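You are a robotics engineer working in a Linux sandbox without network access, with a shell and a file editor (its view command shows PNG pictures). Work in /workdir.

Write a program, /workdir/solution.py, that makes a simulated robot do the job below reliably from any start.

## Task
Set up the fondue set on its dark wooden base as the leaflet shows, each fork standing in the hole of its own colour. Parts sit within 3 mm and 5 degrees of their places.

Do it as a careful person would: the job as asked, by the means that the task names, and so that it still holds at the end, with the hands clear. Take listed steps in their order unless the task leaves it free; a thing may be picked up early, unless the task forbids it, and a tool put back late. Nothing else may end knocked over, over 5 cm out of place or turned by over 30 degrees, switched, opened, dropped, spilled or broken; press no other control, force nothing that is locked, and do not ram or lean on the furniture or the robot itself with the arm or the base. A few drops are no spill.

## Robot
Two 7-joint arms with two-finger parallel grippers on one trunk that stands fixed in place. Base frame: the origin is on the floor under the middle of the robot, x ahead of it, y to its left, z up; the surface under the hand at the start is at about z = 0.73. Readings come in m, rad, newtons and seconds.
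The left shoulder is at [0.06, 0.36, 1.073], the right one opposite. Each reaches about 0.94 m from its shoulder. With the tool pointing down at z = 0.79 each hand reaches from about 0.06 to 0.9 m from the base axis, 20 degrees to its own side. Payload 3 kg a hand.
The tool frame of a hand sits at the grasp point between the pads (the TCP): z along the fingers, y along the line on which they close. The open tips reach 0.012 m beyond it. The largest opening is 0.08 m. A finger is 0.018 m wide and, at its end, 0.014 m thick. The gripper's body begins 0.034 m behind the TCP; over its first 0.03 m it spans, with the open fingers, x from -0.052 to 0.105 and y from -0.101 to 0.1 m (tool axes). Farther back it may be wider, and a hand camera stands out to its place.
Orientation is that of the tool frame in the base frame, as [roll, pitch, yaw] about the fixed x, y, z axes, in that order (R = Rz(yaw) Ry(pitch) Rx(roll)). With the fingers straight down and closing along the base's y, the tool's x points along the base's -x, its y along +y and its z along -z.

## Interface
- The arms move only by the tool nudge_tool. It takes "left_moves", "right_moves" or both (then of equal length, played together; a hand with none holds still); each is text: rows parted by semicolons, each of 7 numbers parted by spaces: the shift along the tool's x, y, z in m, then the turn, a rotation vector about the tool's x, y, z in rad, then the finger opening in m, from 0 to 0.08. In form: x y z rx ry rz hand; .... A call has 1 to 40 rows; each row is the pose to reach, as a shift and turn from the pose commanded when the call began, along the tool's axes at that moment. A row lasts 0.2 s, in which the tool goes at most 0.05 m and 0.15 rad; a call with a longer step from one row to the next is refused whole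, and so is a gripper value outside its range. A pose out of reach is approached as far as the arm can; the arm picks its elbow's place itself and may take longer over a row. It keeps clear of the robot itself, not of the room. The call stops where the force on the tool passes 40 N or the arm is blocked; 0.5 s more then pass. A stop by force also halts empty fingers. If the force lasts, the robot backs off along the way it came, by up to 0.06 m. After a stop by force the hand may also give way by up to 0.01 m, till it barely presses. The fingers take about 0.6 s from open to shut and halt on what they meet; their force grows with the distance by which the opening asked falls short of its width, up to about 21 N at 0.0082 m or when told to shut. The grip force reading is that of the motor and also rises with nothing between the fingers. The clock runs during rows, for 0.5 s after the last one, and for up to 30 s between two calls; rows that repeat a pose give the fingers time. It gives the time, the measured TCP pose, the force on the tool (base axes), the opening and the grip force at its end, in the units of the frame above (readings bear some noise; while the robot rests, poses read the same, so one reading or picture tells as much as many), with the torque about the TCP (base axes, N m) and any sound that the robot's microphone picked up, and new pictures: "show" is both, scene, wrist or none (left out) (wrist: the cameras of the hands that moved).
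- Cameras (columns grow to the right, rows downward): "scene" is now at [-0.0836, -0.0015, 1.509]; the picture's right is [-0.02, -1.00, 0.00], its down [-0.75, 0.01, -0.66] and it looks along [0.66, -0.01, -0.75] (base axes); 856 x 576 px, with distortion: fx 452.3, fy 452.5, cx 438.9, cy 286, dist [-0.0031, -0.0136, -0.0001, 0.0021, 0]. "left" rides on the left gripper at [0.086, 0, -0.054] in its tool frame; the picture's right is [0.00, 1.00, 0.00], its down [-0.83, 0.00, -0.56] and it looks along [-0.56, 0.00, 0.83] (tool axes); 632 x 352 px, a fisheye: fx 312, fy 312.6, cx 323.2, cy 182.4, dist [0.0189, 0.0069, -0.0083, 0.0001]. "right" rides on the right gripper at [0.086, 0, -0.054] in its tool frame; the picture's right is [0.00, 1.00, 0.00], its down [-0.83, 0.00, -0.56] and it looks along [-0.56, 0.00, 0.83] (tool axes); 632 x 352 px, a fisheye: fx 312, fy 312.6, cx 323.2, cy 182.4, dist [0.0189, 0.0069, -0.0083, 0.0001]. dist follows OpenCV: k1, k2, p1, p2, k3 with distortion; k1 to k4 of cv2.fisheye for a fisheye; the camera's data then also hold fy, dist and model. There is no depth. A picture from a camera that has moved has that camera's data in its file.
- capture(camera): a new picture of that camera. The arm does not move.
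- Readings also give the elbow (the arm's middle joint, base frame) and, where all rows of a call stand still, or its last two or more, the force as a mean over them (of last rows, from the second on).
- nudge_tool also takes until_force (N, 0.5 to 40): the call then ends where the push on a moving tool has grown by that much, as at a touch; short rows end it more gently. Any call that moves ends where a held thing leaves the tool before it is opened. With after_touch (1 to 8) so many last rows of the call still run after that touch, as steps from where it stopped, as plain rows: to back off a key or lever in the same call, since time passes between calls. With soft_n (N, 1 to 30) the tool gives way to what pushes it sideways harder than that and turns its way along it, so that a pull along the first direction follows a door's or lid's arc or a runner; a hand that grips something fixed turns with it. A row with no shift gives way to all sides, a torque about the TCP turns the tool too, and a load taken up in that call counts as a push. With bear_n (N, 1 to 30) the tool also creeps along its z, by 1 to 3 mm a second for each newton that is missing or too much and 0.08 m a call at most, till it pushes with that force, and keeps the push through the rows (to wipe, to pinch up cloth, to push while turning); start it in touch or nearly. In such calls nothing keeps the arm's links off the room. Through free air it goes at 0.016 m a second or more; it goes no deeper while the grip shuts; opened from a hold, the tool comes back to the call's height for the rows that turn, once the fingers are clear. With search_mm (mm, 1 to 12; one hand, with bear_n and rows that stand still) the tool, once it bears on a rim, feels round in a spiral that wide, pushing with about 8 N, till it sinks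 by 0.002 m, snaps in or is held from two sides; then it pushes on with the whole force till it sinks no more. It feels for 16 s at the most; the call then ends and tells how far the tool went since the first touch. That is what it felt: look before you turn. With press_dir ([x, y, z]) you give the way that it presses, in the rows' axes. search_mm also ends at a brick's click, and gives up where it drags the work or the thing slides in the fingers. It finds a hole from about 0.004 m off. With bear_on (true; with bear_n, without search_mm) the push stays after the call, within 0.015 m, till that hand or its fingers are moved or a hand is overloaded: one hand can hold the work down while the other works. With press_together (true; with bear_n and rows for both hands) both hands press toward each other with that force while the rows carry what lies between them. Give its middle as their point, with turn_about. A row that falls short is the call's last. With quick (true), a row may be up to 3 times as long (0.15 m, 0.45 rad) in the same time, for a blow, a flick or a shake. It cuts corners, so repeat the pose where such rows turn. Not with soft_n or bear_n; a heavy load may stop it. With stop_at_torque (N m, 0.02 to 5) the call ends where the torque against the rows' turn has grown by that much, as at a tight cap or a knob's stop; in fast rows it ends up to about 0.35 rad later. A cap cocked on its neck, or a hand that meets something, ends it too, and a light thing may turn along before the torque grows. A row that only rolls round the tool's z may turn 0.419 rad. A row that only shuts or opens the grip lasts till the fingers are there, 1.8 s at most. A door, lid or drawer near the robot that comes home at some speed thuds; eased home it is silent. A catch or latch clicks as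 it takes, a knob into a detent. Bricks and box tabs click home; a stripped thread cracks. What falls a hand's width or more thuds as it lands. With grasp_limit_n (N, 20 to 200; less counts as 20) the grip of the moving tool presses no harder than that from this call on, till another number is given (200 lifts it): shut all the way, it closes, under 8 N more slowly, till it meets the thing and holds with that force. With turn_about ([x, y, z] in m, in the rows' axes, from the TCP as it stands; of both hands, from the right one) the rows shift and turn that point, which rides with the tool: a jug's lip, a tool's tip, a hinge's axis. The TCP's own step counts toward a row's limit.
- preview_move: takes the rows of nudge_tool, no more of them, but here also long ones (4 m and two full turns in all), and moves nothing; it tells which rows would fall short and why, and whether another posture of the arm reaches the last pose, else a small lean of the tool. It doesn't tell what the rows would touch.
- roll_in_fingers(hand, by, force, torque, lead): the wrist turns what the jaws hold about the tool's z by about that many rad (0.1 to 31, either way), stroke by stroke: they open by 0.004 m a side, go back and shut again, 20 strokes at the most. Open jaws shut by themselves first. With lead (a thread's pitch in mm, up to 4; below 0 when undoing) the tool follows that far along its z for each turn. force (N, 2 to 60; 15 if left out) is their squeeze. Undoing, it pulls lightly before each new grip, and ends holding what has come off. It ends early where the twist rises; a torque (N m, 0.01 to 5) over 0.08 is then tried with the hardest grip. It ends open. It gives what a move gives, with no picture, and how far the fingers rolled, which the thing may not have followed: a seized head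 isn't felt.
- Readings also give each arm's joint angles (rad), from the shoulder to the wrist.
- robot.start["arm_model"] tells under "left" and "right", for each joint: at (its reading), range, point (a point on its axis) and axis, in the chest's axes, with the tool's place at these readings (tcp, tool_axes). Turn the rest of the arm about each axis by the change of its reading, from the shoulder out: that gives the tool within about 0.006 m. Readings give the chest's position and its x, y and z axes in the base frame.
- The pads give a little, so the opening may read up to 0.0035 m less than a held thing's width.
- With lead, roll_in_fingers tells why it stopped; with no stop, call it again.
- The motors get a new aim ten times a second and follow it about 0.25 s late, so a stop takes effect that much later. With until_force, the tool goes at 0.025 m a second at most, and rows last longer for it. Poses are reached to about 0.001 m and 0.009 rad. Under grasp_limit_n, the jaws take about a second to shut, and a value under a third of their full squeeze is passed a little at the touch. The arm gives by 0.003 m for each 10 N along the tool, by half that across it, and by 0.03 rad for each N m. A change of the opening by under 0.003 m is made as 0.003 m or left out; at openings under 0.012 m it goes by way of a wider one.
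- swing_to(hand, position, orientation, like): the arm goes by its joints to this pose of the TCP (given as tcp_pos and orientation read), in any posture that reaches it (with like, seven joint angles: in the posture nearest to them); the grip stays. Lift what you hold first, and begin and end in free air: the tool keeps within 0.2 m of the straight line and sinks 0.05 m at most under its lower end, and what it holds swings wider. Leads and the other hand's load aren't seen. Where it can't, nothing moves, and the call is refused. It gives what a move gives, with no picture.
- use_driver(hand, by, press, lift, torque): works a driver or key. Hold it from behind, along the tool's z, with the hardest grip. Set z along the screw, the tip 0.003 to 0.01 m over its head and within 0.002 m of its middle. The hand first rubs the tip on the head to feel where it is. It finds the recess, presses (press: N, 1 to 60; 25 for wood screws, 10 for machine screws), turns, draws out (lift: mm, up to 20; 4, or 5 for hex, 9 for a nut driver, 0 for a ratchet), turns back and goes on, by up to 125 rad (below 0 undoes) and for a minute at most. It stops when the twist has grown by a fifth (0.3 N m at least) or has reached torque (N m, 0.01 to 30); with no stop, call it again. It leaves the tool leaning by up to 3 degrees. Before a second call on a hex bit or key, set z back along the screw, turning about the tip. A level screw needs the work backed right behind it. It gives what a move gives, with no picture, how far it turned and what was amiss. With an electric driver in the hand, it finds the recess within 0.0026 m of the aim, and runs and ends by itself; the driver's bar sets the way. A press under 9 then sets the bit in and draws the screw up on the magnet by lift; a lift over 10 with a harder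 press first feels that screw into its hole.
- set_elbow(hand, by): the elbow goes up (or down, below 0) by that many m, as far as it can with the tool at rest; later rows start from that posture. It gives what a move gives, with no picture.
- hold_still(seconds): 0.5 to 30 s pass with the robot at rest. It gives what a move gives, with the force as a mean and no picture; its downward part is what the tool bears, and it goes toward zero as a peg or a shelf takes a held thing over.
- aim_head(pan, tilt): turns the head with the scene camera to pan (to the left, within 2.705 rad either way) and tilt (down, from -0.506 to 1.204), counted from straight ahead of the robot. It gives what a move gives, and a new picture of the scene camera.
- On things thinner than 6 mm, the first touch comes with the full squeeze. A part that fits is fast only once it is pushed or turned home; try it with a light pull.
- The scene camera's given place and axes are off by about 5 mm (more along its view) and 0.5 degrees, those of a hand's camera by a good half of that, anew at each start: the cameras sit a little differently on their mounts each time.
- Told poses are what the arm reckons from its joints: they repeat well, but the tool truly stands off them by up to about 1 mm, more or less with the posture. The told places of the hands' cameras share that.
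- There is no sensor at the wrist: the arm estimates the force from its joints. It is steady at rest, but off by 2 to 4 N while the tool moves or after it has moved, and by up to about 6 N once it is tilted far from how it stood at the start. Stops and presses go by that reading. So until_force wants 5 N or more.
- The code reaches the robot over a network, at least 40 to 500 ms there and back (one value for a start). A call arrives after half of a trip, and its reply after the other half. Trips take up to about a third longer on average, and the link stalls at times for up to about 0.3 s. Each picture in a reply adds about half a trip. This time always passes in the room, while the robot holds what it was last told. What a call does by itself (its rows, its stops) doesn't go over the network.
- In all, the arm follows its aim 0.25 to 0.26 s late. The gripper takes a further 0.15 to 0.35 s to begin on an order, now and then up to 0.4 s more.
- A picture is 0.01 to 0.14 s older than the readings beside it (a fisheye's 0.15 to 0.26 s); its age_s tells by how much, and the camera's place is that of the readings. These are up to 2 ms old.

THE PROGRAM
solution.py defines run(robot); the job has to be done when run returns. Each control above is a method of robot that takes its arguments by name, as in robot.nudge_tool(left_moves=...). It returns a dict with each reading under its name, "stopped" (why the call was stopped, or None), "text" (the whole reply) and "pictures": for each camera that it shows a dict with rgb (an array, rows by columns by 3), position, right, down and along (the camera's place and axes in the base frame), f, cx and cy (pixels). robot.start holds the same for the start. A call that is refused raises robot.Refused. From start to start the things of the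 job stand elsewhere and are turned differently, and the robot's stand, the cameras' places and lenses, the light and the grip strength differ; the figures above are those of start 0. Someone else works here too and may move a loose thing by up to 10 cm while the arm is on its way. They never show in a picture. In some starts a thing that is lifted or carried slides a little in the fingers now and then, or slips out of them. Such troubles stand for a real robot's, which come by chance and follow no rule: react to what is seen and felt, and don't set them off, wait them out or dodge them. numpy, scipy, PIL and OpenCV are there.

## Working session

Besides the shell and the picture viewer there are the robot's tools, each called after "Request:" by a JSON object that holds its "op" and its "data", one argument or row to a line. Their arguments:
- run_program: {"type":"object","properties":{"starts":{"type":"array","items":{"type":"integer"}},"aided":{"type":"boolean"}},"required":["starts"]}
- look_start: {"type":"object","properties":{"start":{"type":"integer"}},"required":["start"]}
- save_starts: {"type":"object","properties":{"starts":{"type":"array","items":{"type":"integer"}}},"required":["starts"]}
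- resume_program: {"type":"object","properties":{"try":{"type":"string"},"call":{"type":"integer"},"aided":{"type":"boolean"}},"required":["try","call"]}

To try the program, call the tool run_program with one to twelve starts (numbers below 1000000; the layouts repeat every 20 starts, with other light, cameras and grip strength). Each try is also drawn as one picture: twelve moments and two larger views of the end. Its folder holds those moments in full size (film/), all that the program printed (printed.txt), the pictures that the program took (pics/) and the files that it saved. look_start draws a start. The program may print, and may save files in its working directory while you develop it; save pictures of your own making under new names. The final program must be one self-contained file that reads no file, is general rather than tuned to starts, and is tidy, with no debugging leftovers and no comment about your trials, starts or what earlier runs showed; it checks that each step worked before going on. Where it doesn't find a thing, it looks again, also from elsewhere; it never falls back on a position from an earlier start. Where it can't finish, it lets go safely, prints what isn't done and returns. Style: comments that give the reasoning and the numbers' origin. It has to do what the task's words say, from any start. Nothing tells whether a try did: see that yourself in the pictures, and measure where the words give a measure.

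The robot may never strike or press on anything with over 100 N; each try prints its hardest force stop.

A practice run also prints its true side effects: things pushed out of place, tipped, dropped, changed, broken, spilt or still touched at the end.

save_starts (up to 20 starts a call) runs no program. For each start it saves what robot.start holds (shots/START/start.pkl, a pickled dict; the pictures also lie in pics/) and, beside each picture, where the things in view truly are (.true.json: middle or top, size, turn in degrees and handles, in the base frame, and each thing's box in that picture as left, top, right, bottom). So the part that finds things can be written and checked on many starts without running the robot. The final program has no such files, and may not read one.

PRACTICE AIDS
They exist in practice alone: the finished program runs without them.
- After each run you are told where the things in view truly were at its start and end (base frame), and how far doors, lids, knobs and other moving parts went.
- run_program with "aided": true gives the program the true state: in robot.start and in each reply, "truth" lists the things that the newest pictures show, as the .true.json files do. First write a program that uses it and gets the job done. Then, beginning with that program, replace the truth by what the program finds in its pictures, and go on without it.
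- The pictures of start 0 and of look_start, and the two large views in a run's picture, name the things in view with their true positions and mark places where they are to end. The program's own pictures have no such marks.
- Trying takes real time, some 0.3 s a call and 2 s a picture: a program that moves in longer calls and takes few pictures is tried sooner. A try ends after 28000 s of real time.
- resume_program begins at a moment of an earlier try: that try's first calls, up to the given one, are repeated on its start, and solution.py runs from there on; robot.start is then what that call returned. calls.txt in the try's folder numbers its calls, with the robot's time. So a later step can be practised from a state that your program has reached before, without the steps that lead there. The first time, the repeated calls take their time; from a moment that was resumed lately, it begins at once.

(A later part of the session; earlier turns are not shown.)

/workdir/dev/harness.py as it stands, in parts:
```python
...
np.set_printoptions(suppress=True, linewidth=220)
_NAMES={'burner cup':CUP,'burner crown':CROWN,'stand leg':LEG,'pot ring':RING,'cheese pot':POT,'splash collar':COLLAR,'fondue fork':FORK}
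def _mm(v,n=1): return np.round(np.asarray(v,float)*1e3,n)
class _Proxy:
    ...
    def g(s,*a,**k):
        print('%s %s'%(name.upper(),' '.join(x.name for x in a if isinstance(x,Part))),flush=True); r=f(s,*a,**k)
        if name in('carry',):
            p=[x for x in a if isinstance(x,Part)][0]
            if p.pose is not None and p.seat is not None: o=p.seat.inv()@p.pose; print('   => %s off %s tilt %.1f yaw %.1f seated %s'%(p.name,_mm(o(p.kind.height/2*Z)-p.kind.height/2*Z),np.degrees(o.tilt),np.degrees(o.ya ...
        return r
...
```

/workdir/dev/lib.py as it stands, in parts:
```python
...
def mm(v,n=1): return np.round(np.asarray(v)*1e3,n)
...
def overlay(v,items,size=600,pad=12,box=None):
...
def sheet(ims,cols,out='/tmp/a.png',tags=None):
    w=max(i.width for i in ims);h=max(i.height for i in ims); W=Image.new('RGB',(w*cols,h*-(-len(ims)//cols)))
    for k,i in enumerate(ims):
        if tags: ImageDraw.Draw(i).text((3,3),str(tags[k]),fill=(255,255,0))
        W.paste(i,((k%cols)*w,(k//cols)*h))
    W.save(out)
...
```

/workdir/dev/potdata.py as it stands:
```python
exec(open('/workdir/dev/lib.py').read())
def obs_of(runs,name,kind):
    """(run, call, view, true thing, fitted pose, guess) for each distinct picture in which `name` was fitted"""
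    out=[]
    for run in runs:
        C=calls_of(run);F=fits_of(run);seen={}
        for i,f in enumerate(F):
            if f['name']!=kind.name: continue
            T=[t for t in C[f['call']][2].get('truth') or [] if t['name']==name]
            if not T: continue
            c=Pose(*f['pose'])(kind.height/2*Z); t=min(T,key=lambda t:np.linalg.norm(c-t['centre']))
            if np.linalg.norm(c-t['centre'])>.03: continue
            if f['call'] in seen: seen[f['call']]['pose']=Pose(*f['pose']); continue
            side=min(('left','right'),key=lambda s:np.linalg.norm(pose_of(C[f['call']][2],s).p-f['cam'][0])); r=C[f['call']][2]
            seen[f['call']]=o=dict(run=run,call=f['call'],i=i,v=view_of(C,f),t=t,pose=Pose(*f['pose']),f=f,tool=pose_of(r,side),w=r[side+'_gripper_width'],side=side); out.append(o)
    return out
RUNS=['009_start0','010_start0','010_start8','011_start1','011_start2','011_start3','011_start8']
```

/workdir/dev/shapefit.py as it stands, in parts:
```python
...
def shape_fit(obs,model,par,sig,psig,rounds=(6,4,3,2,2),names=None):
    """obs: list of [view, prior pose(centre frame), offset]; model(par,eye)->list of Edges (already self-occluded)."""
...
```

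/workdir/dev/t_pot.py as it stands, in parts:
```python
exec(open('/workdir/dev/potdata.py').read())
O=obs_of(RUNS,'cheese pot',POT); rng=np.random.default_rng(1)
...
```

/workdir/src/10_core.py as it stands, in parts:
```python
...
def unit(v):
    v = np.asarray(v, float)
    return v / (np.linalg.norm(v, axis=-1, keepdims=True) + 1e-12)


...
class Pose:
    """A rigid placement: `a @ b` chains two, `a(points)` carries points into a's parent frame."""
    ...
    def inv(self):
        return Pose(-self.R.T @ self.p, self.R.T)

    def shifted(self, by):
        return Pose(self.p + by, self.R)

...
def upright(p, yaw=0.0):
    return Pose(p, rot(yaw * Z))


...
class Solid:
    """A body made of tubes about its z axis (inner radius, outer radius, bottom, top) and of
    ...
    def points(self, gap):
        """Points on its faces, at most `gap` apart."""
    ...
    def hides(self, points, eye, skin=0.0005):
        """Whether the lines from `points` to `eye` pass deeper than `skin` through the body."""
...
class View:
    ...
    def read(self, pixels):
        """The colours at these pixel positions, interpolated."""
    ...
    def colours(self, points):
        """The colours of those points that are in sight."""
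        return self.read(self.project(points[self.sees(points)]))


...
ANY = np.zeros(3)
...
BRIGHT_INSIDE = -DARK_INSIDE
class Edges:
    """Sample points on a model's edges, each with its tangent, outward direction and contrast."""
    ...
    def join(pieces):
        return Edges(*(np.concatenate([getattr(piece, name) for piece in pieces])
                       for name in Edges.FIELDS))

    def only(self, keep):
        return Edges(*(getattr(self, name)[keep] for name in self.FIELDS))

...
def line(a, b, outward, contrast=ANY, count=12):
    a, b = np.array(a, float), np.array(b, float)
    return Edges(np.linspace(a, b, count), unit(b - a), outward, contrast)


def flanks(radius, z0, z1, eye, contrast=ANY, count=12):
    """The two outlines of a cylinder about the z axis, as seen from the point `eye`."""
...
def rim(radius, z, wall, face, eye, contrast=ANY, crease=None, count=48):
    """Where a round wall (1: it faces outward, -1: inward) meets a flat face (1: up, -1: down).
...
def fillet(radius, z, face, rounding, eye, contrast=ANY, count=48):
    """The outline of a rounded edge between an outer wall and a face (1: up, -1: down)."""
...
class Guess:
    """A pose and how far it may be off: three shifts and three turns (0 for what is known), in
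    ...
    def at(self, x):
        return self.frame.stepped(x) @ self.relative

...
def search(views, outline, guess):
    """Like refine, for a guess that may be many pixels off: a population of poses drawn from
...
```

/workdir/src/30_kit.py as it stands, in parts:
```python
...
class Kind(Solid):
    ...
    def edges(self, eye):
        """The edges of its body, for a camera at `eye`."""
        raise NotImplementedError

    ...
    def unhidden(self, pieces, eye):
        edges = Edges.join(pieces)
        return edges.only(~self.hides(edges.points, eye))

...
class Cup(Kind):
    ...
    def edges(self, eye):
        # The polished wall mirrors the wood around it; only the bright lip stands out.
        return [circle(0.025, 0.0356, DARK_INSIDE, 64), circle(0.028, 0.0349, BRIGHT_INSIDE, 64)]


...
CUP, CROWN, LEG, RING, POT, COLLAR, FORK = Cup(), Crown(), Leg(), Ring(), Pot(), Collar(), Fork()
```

View /tmp/a.png

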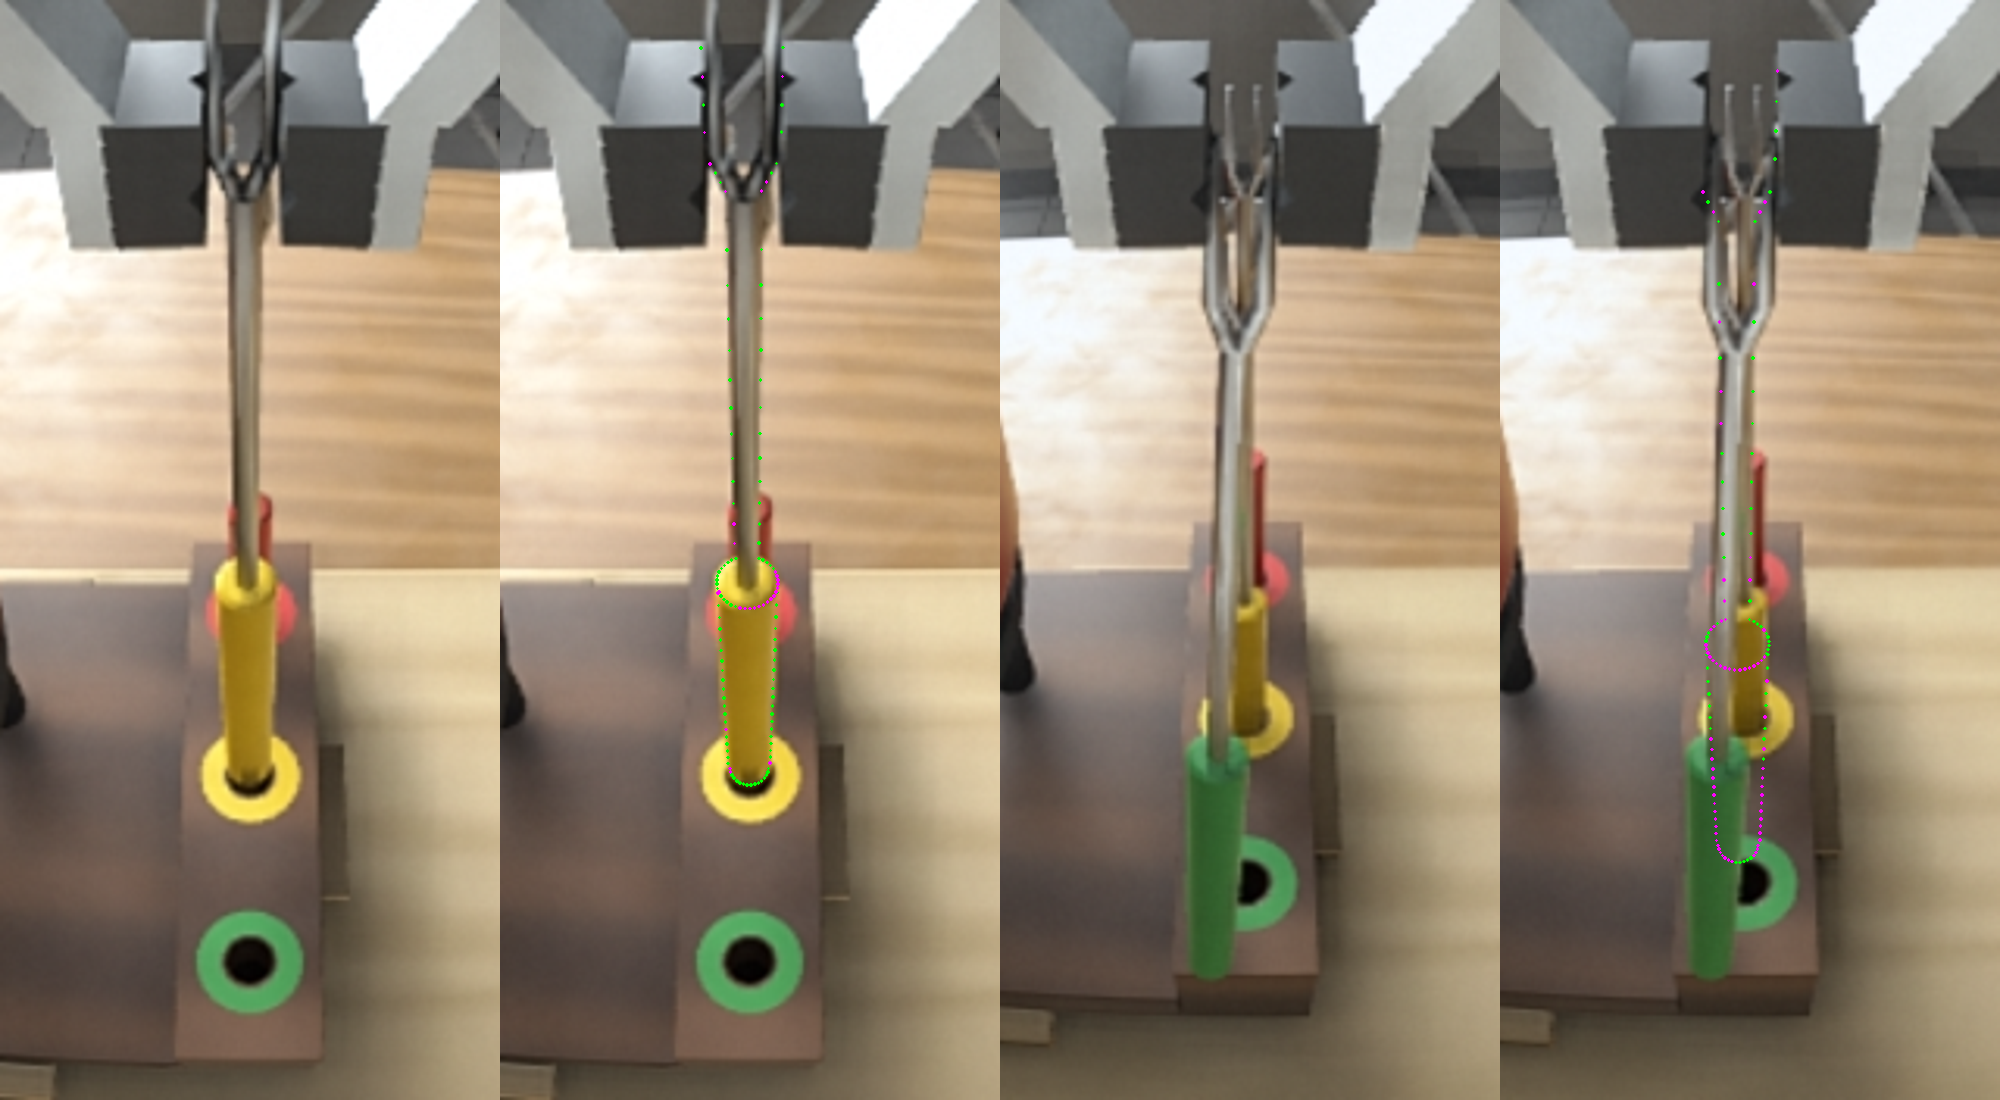

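```bash
cd /workdir && cat > /tmp/t.py <<'E'
exec(open('/workdir/dev/potdata.py').read())
O=[o for o in obs_of(['010_start0','011_start1','011_start3'],'fondue fork',FORK) if o['w']<.012]
print(len(O))
def painted(c):
    def outline(eye):
        e=FORK.edges(eye); d=-unit(c-c.mean())
        e[0].contrast=np.broadcast_to(d,e[0].points.shape); 
        top=rim(0.0053,0.088,1,1,eye,d,BRIGHT_INSIDE,40); e[2]=top
        return FORK.unhidden(e,eye)
    return outline
for o in O[::3]+O[-5:]:
    v=o['v']; tool=o['tool']; lean=tool.axis
    nominal=upright(tool.p-.177*Z,np.pi/2)
    c=np.median(v.colours(o['pose'](FORK.patch_points)),0) if o['t']['tilt']<3 else np.array([70,150,90.])
    s=''
    for outl in (FORK.outline,painted(c)):
        fs=[search([v],outl,Guess(nominal.shifted(-d*Z),(0.002,0.001,0.003,0.025,0.08,0.03),tool)) for d in (0,.007,.014,.021)]
        k=int(np.argmax([f.merit for f in fs])); f=fs[k]
        s+=' | %s %d %s t%.0f'%(' '.join('%.2f'%f.support for f in fs),k,mm(f.pose(.097*Z)-o['t']['centre']),np.degrees(f.pose.tilt))
    print(o['run'],o['call'],c.round(),'tilt',o['t']['tilt'],s)
E
time python /tmp/t.py
```

```text
100
010_start0 120 [141.  49.  31.] tilt 0  | 0.81 0.80 0.71 0.67 0 [ 0.1 -0.4 -0.7] t0 | 0.69 0.62 0.47 0.48 0 [ 0.  -0.5  0.1] t0
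010_start0 123 [139.  47.  32.] tilt 1  | 0.84 0.82 0.78 0.69 0 [ 0.1 -0.8 -1.3] t1 | 0.70 0.61 0.52 0.52 0 [-0.1 -0.8 -0.7] t1
010_start0 134 [140.  48.  35.] tilt 1  | 0.81 0.80 0.78 0.73 0 [-2.4 -0.4  2. ] t0 | 0.67 0.66 0.66 0.52 0 [-2.8 -0.4  3. ] t0
010_start0 137 [130.  42.  31.] tilt 1  | 0.80 0.79 0.82 0.73 2 [ 3.  -0.5 -7.8] t2 | 0.68 0.66 0.62 0.53 0 [-2.5 -0.8  2.8] t0
010_start0 141 [135.  47.  34.] tilt 1  | 0.82 0.81 0.66 0.74 0 [-2.4 -0.4  2.5] t0 | 0.70 0.69 0.48 0.54 0 [-2.4 -0.4  2.4] t0
010_start0 144 [141.  47.  33.] tilt 1  | 0.80 0.79 0.83 0.73 2 [ 3.5 -0.3 -7.9] t2 | 0.71 0.66 0.58 0.51 0 [-2.1 -0.5  3. ] t1
010_start0 148 [139.  47.  33.] tilt 2  | 0.81 0.81 0.72 0.77 1 [-0.5 -0.9 -0.2] t2 | 0.69 0.69 0.52 0.49 0 [-1.9 -1.   2.9] t1
010_start0 151 [137.  48.  33.] tilt 1  | 0.82 0.79 0.83 0.76 2 [ 3.1 -0.  -8.1] t2 | 0.68 0.67 0.52 0.51 0 [-2.3 -0.2  2.2] t0
010_start0 162 [134.  47.  34.] tilt 0  | 0.80 0.81 0.83 0.74 2 [ 3.6 -0.8 -7.8] t2 | 0.66 0.69 0.55 0.51 1 [-0.6 -1.   0.5] t0
010_start0 165 [141.  51.  38.] tilt 1  | 0.82 0.81 0.81 0.78 1 [ 0.  -0.5 -0.4] t0 | 0.65 0.67 0.60 0.53 1 [-0.  -0.5 -0.2] t0
010_start0 169 [144.  46.  34.] tilt 2  | 0.64 0.78 0.80 0.74 2 [ 3.5 -0.3 -7. ] t1 | 0.64 0.63 0.54 0.48 0 [-1.  -0.5  2.4] t1
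010_start0 172 [130.  44.  30.] tilt 1  | 0.81 0.82 0.80 0.74 1 [-0.3 -0.9 -0.3] t0 | 0.66 0.66 0.51 0.53 1 [-0.2 -0.9 -0.1] t0
010_start0 176 [134.  45.  32.] tilt 1  | 0.66 0.80 0.83 0.76 2 [ 3.  -0.1 -7.1] t1 | 0.68 0.68 0.53 0.51 1 [-0.2 -0.3  0. ] t1
010_start0 179 [127.  43.  30.] tilt 1  | 0.67 0.78 0.80 0.74 2 [ 3.1 -0.1 -7.7] t1 | 0.67 0.68 0.52 0.46 1 [-0.1 -0.2 -0.3] t1
010_start0 192 [150. 104.  28.] tilt 0  | 0.76 0.68 0.60 0.62 0 [-0.2 -0.9  0.4] t0 | 0.67 0.46 0.49 0.47 0 [-0.5 -0.9 -0. ] t0
010_start0 195 [157. 111.  29.] tilt 0  | 0.82 0.78 0.63 0.55 0 [-0.4 -1.   0.2] t0 | 0.76 0.57 0.51 0.49 0 [-0.8 -1.2 -0.1] t0
010_start0 209 [58. 98. 50.] tilt 0  | 0.72 0.61 0.53 0.48 0 [-0.5  0.1 -0.5] t1 | 0.66 0.55 0.45 0.44 0 [-0.4  0.1 -0.5] t1
010_start0 212 [58. 96. 48.] tilt 0  | 0.70 0.58 0.51 0.47 0 [-0.4 -0.1 -1. ] t1 | 0.65 0.58 0.43 0.43 0 [-0.2 -0.1 -0.9] t1
010_start0 227 [ 70.  80. 107.] tilt 1  | 0.79 0.79 0.65 0.65 0 [0.4 0.1 0.1] t0 | 0.73 0.58 0.56 0.64 0 [0.4 0.2 0.5] t1
010_start0 230 [61. 70. 90.] tilt 1  | 0.79 0.75 0.70 0.63 0 [1.1 0.4 0.2] t1 | 0.73 0.63 0.65 0.65 0 [1.1 0.5 0.3] t1
010_start0 241 [174.  91.  41.] tilt 0  | 0.78 0.77 0.71 0.61 0 [0.5 0.1 1.4] t0 | 0.76 0.58 0.57 0.58 0 [0.5 0.2 1.3] t0
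010_start0 244 [179.  92.  43.] tilt 0  | 0.77 0.79 0.64 0.59 1 [ 0.8 -0.4 -0.5] t0 | 0.73 0.54 0.57 0.57 0 [-0.4 -0.3  1.3] t0
010_start0 255 [118.  77. 112.] tilt 0  | 0.74 0.68 0.71 0.61 0 [ 0.2 -0.1  0.2] t1 | 0.55 0.44 0.43 0.43 0 [ 0.4 -0.1  0.5] t0
010_start0 258 [113.  72. 106.] tilt 0  | 0.75 0.71 0.71 0.60 0 [ 0.6  0.2 -0.5] t0 | 0.52 0.47 0.44 0.40 0 [ 0.9  0.1 -0.2] t0
010_start0 262 [106.  69. 101.] tilt 1  | 0.76 0.66 0.64 0.64 0 [ 0.6 -0.2  0.3] t1 | 0.56 0.51 0.44 0.42 0 [ 0.4 -0.1  0.2] t1
010_start0 265 [99. 63. 94.] tilt 1  | 0.75 0.65 0.66 0.56 0 [ 0.6 -0.8  0.6] t1 | 0.56 0.48 0.42 0.40 0 [ 0.6 -0.8  0.5] t1
010_start0 269 [109.  71. 104.] tilt 0  | 0.72 0.63 0.60 0.64 0 [ 0.4 -0.3 -0.1] t0 | 0.48 0.42 0.38 0.36 0 [ 0.3 -0.4  0. ] t0
010_start0 272 [104.  68. 102.] tilt 1  | 0.75 0.65 0.63 0.56 0 [ 0.9 -0.   1.1] t1 | 0.62 0.56 0.45 0.42 0 [0.7 0.  1.1] t1
011_start1 171 [125.  49.  41.] tilt 0  | 0.78 0.78 0.74 0.62 0 [ 0.4 -0.7 -2.1] t0 | 0.62 0.54 0.54 0.44 0 [ 0.5 -0.7 -1.7] t0
011_start1 182 [132.  98.  33.] tilt 0  | 0.77 0.75 0.60 0.68 0 [-0.4 -0.2  0.1] t0 | 0.69 0.61 0.48 0.57 0 [-0.5 -0.2  0.2] t0
011_start3 154 [146.  61.  49.] tilt 0  | 0.77 0.72 0.70 0.65 0 [-0.2  0.5 -1.9] t0 | 0.68 0.66 0.49 0.47 0 [-0.7  0.6 -0.2] t1
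011_start3 165 [164. 130.  45.] tilt 1  | 0.80 0.80 0.70 0.75 0 [-0.4  0.3  0.1] t1 | 0.70 0.68 0.56 0.58 0 [-0.7  0.4  0.3] t1
011_start3 176 [ 70. 150.  90.] tilt 8  | 0.45 0.67 0.38 0.49 1 [26.9 -3.5  7. ] t10 | 0.52 0.52 0.70 0.68 2 [-2.4  0.5  1.1] t8
011_start3 180 [ 70. 150.  90.] tilt 24  | 0.46 0.44 0.56 0.52 2 [58.3  1.2 -0.4] t12 | 0.28 0.28 0.31 0.37 3 [ 35.1   2.  -10. ] t2
011_start3 167 [151. 116.  38.] tilt 0  | 0.75 0.73 0.75 0.73 0 [-1.1 -0.1 -0.3] t0 | 0.61 0.62 0.57 0.61 1 [ 2.8  0.4 -6.1] t2
011_start3 176 [ 70. 150.  90.] tilt 8  | 0.45 0.67 0.38 0.49 1 [26.9 -3.5  7. ] t10 | 0.52 0.52 0.70 0.68 2 [-2.4  0.5  1.1] t8
011_start3 177 [ 70. 150.  90.] tilt 12  | 0.48 0.53 0.53 0.56 3 [43.4 -0.7 -0.8] t11 | 0.34 0.37 0.55 0.61 3 [-0.5  0.5 -1.2] t13
011_start3 178 [ 70. 150.  90.] tilt 9  | 0.41 0.50 0.47 0.57 3 [-1.2  0.  -1.8] t9 | 0.40 0.51 0.52 0.55 3 [-1.5 -0.2 -0.6] t9
011_start3 180 [ 70. 150.  90.] tilt 24  | 0.46 0.44 0.56 0.52 2 [58.3  1.2 -0.4] t12 | 0.28 0.28 0.31 0.37 3 [ 35.1   2.  -10. ] t2
real	0m40.623s
user	0m37.344s
sys	0m0.722s
```

```bash
cd /workdir && cat > /tmp/ff.py <<'E'
exec(open('/workdir/dev/shapefit.py').read())
O=[o for o in obs_of(['010_start0','011_start1','011_start3'],'fondue fork',FORK) if o['t']['tilt']<3]
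print(len(O),O[0]['t'])
O=[o for k,o in enumerate(O) if not(o['run']=='010_start0' and 130<o['call']<182 and k%4)]
def tp(o):
    P=upright(o['t']['centre'],np.radians(o['t']['yaw'])); t=.005 if o['t']['tilt']==0 else .015
    return Guess(P@Pose(-.097*Z),[.0007,.0007,.0004,t,t,.006],P)
cur={}
def model(p,eye):
    d=cur[round(float(np.linalg.norm(eye)),2)] if 0 else COL[np.argmin(np.linalg.norm(EYES-eye,axis=1))]
    side=lambda s,a,b,n:line((s*a[0],0,a[1]),(s*b[0],0,b[1]),s*X,HC,n)
    pcs=[flanks(p['r'],.004,.084,eye,d,20),fillet(p['r'],p['z0'],-1,p['a0'],eye,d,32),fillet(p['r'],p['z1'],1,p['a1'],eye,d,32),flanks(p['rs'],.1,.158,eye,ANY,12),
         Edges.join([side(s,(p['x1'],.1665),(p['x2'],.1705),10) for s in (1,-1)]),Edges.join([side(s,(p['x3'],.174),(p['x3'],.186),5) for s in (1,-1)])]
    S=Solid([(0,.005,.001,.087),(0,.002,.088,.165)])
    return [e.only(~S.hides(e.points,eye)) for e in pcs]
obs=[(o['v'],tp(o)) for o in O]
EYES=np.array([g.at(np.zeros(6)).inv()(v.pose.p) for v,g in obs]); COL=[]
for o in O: c=np.median(o['v'].colours(o['pose'](FORK.patch_points)),0); COL.append(-unit(c-c.mean()))
HC=eval(sys.argv[1])
par=dict(r=.0052,z0=0.,a0=.0008,z1=.088,a1=.0008,rs=.002,x1=.0022,x2=.0037,x3=.004)
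sig=dict(r=.001,z0=.001,a0=.0,z1=.001,a1=.0,rs=.0005,x1=.001,x2=.001,x3=.001)
par,poses=shape_fit(obs,model,par,sig,None,(3,3,2,2,2))
E=np.array([mm(p(.097*Z)-o['t']['centre']) for p,o in zip(poses,O)]); print(E.mean(0),E.std(0))
H=[k for k,o in enumerate(O) if o['w']<.012][::6][:8]; ims=[]
for k in H: ims.append(overlay(O[k]['v'],[(lambda e:Edges.join(model(par,e)),poses[k])],size=400,box=[293,230,353,352]))
sheet(ims,4)
E
python /tmp/ff.py DARK_INSIDE | tail -8; python /tmp/ff.py ANY
```

```text
2 {'r': 5.41, 'z0': 0.38, 'z1': 88.33, 'rs': 2.02, 'x1': 1.93, 'x2': 2.94, 'x3': 3.97}
  piece 0 n 3514 sup 0.49 w 0.53 mad 0.43
  piece 1 n 1108 sup 0.49 w 0.62 mad 0.75
  piece 2 n 1263 sup 0.50 w 0.62 mad 0.57
  piece 3 n 2352 sup 0.90 w 0.95 mad 0.28
  piece 4 n 1960 sup 0.80 w 0.95 mad 0.34
  piece 5 n 980 sup 0.70 w 0.89 mad 0.49
[ 0.01122449 -0.19081633  0.00204082] [0.18343806 0.43614422 0.04944507]
125 {'name': 'fondue fork', 'centre': [0.525, 0.085, 0.836], 'size': [0.011, 0.011, 0.194], 'yaw': 90.0, 'tilt': 0, 'foot_top_z': [0.739, 0.933]}
3 {'r': 5.39, 'z0': 0.84, 'z1': 88.34, 'rs': 1.99, 'x1': 2.08, 'x2': 3.46, 'x3': 3.93}
3 {'r': 5.42, 'z0': 0.7, 'z1': 88.46, 'rs': 2.02, 'x1': 1.97, 'x2': 3.09, 'x3': 3.93}
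2 {'r': 5.41, 'z0': 0.43, 'z1': 88.44, 'rs': 2.02, 'x1': 1.95, 'x2': 3.01, 'x3': 3.93}
2 {'r': 5.41, 'z0': 0.39, 'z1': 88.37, 'rs': 2.02, 'x1': 1.94, 'x2': 2.98, 'x3': 3.94}
2 {'r': 5.41, 'z0': 0.4, 'z1': 88.4, 'rs': 2.02, 'x1': 1.93, 'x2': 2.96, 'x3': 3.93}
  piece 0 n 3514 sup 0.50 w 0.53 mad 0.43
  piece 1 n 1108 sup 0.50 w 0.62 mad 0.76
  piece 2 n 1267 sup 0.50 w 0.63 mad 0.56
  piece 3 n 2352 sup 0.89 w 0.95 mad 0.28
  piece 4 n 1960 sup 0.83 w 0.98 mad 0.33
  piece 5 n 980 sup 0.72 w 0.96 mad 0.47
[ 0.02142857 -0.18265306  0.00204082] [0.17971065 0.4403212  0.04944507]
```

View /tmp/a.png

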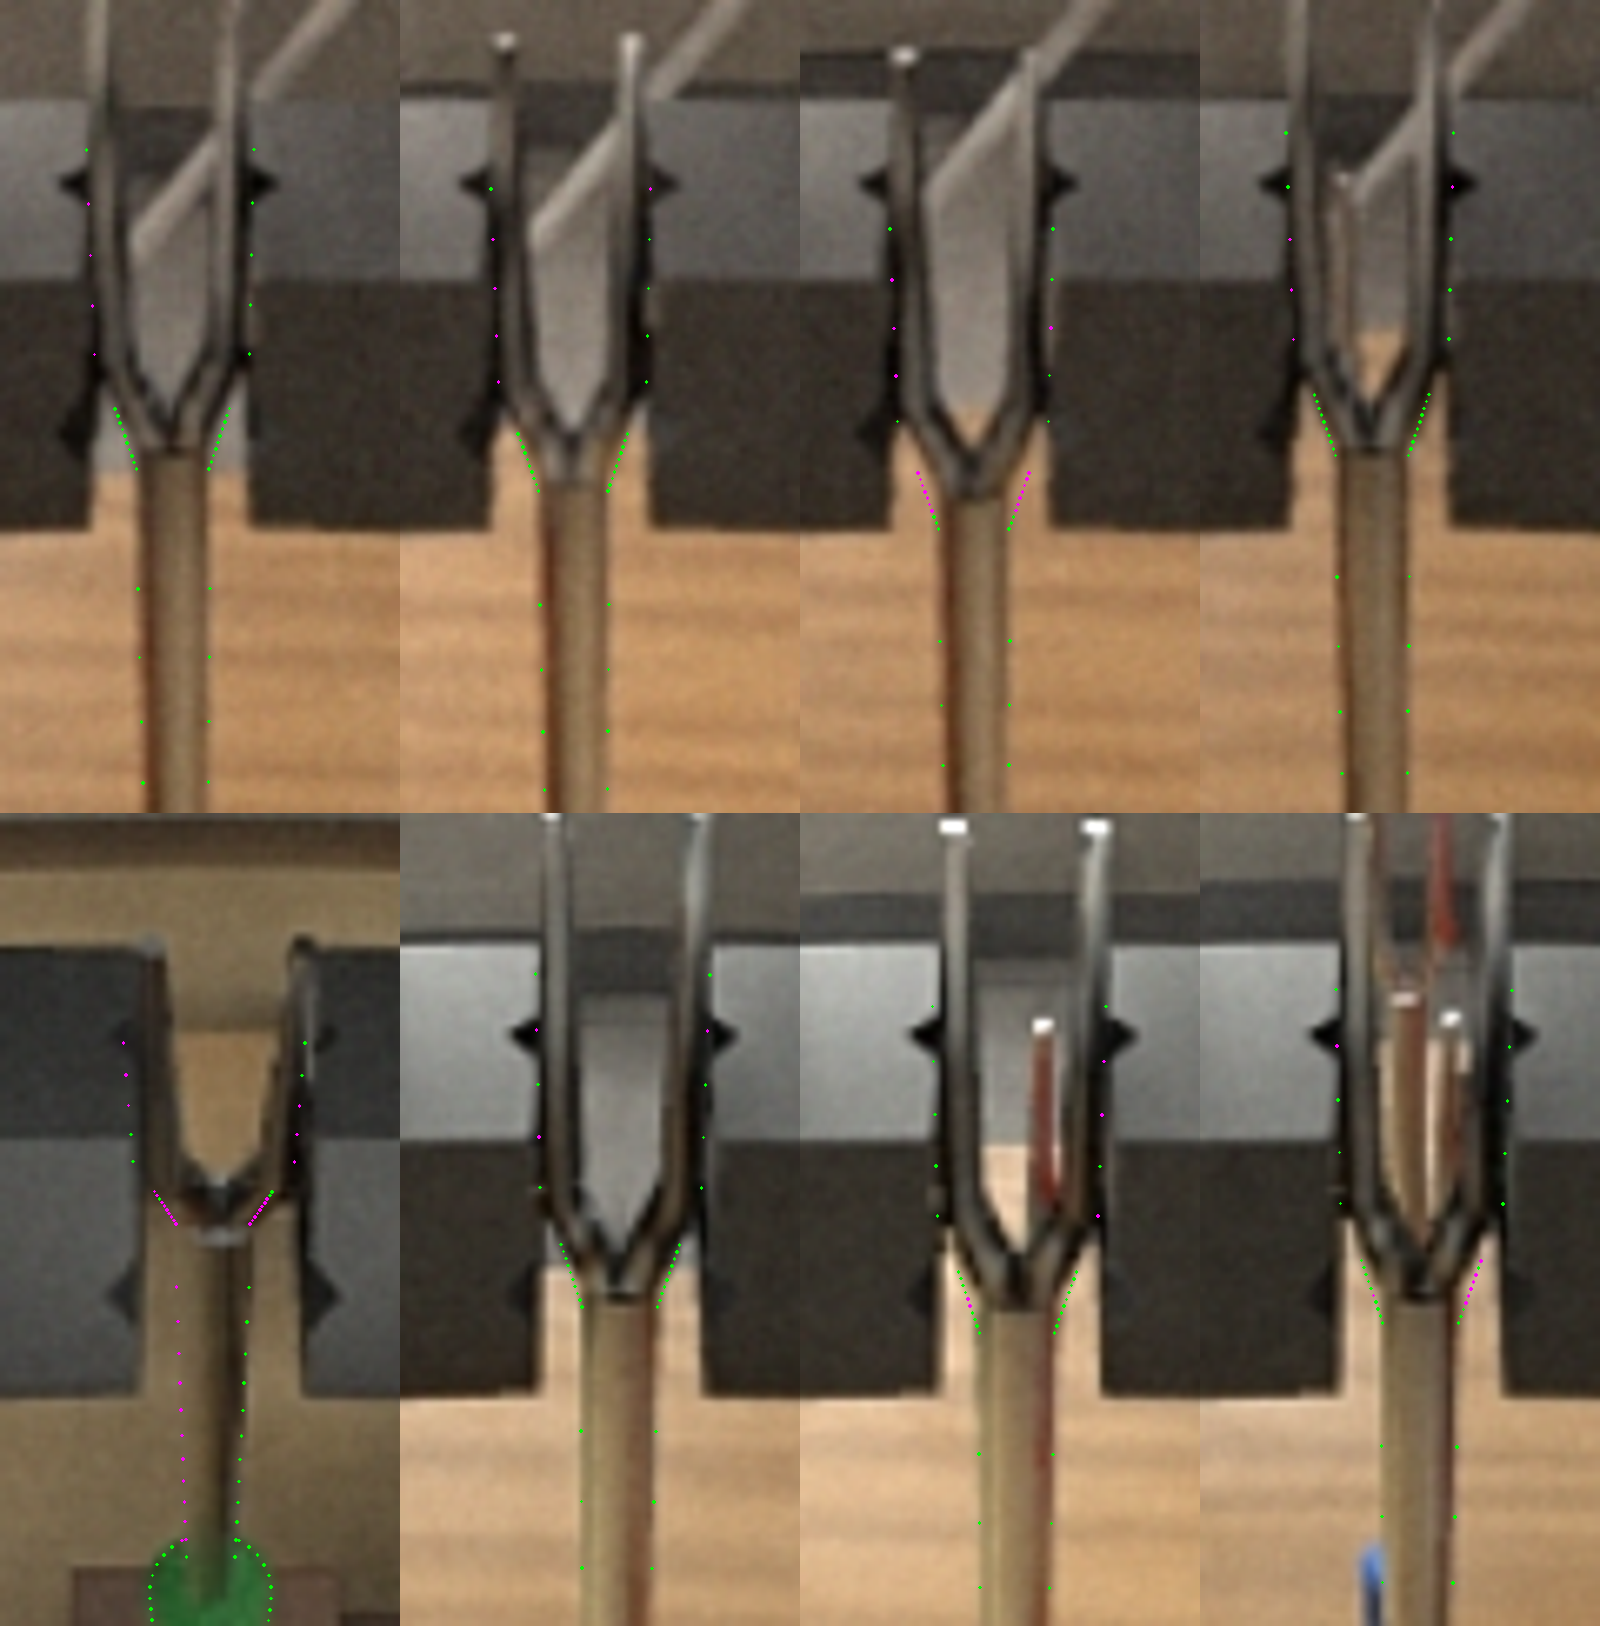

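```bash
cd /workdir && python - <<'E'
s=open('/tmp/ff.py').read()
s=s.replace("(p['x1'],.1665),(p['x2'],.1705),10)","(p['x1'],.169),(p['x2'],.173),10)")
s=s.replace("Edges.join([side(s,(p['x3'],.174),(p['x3'],.186),5) for s in (1,-1)])","Edges.join([line((s*p['x3'],0,.1725),(s*p['x4'],0,.1755),-s*X,HC,8) for s in (1,-1)])")
s=s.replace("x1=.0022,x2=.0037,x3=.004","x1=.0021,x2=.0037,x3=.0005,x4=.0017").replace("x3=.001)","x3=.001,x4=.001)")
s=s.replace("d=cur[round(float(np.linalg.norm(eye)),2)] if 0 else COL[np.argmin(np.linalg.norm(EYES-eye,axis=1))]","d=ANY")
open('/tmp/ff.py','w').write(s)
E
python /tmp/ff.py ANY | tail -8; python /tmp/ff.py DARK_INSIDE | tail -9
```

```text
2 {'r': 5.24, 'z0': -0.35, 'z1': 88.51, 'rs': 2.02, 'x1': 2.5, 'x2': 3.6, 'x3': 0.97, 'x4': 1.87}
  piece 0 n 3514 sup 0.83 w 0.99 mad 0.35
  piece 1 n 1093 sup 0.63 w 0.91 mad 0.66
  piece 2 n 1207 sup 0.74 w 0.97 mad 0.47
  piece 3 n 2352 sup 0.88 w 0.95 mad 0.31
  piece 4 n 1960 sup 0.83 w 0.98 mad 0.27
  piece 5 n 1568 sup 0.80 w 0.97 mad 0.36
[-0.00102041 -0.19591837 -0.00306122] [0.23797397 0.41005683 0.06460884]
2 {'r': 5.24, 'z0': -0.32, 'z1': 88.55, 'rs': 2.02, 'x1': 2.47, 'x2': 3.66, 'x3': 0.96, 'x4': 1.85}
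2 {'r': 5.24, 'z0': -0.32, 'z1': 88.55, 'rs': 2.02, 'x1': 2.47, 'x2': 3.66, 'x3': 0.96, 'x4': 1.85}
  piece 0 n 3514 sup 0.83 w 0.99 mad 0.34
  piece 1 n 1092 sup 0.63 w 0.91 mad 0.64
  piece 2 n 1205 sup 0.74 w 0.97 mad 0.45
  piece 3 n 2352 sup 0.89 w 0.95 mad 0.30
  piece 4 n 1960 sup 0.73 w 0.87 mad 0.31
  piece 5 n 1568 sup 0.76 w 0.93 mad 0.38
[ 0.00612245 -0.20816327 -0.00102041] [0.2506385  0.41592618 0.07070332]
```

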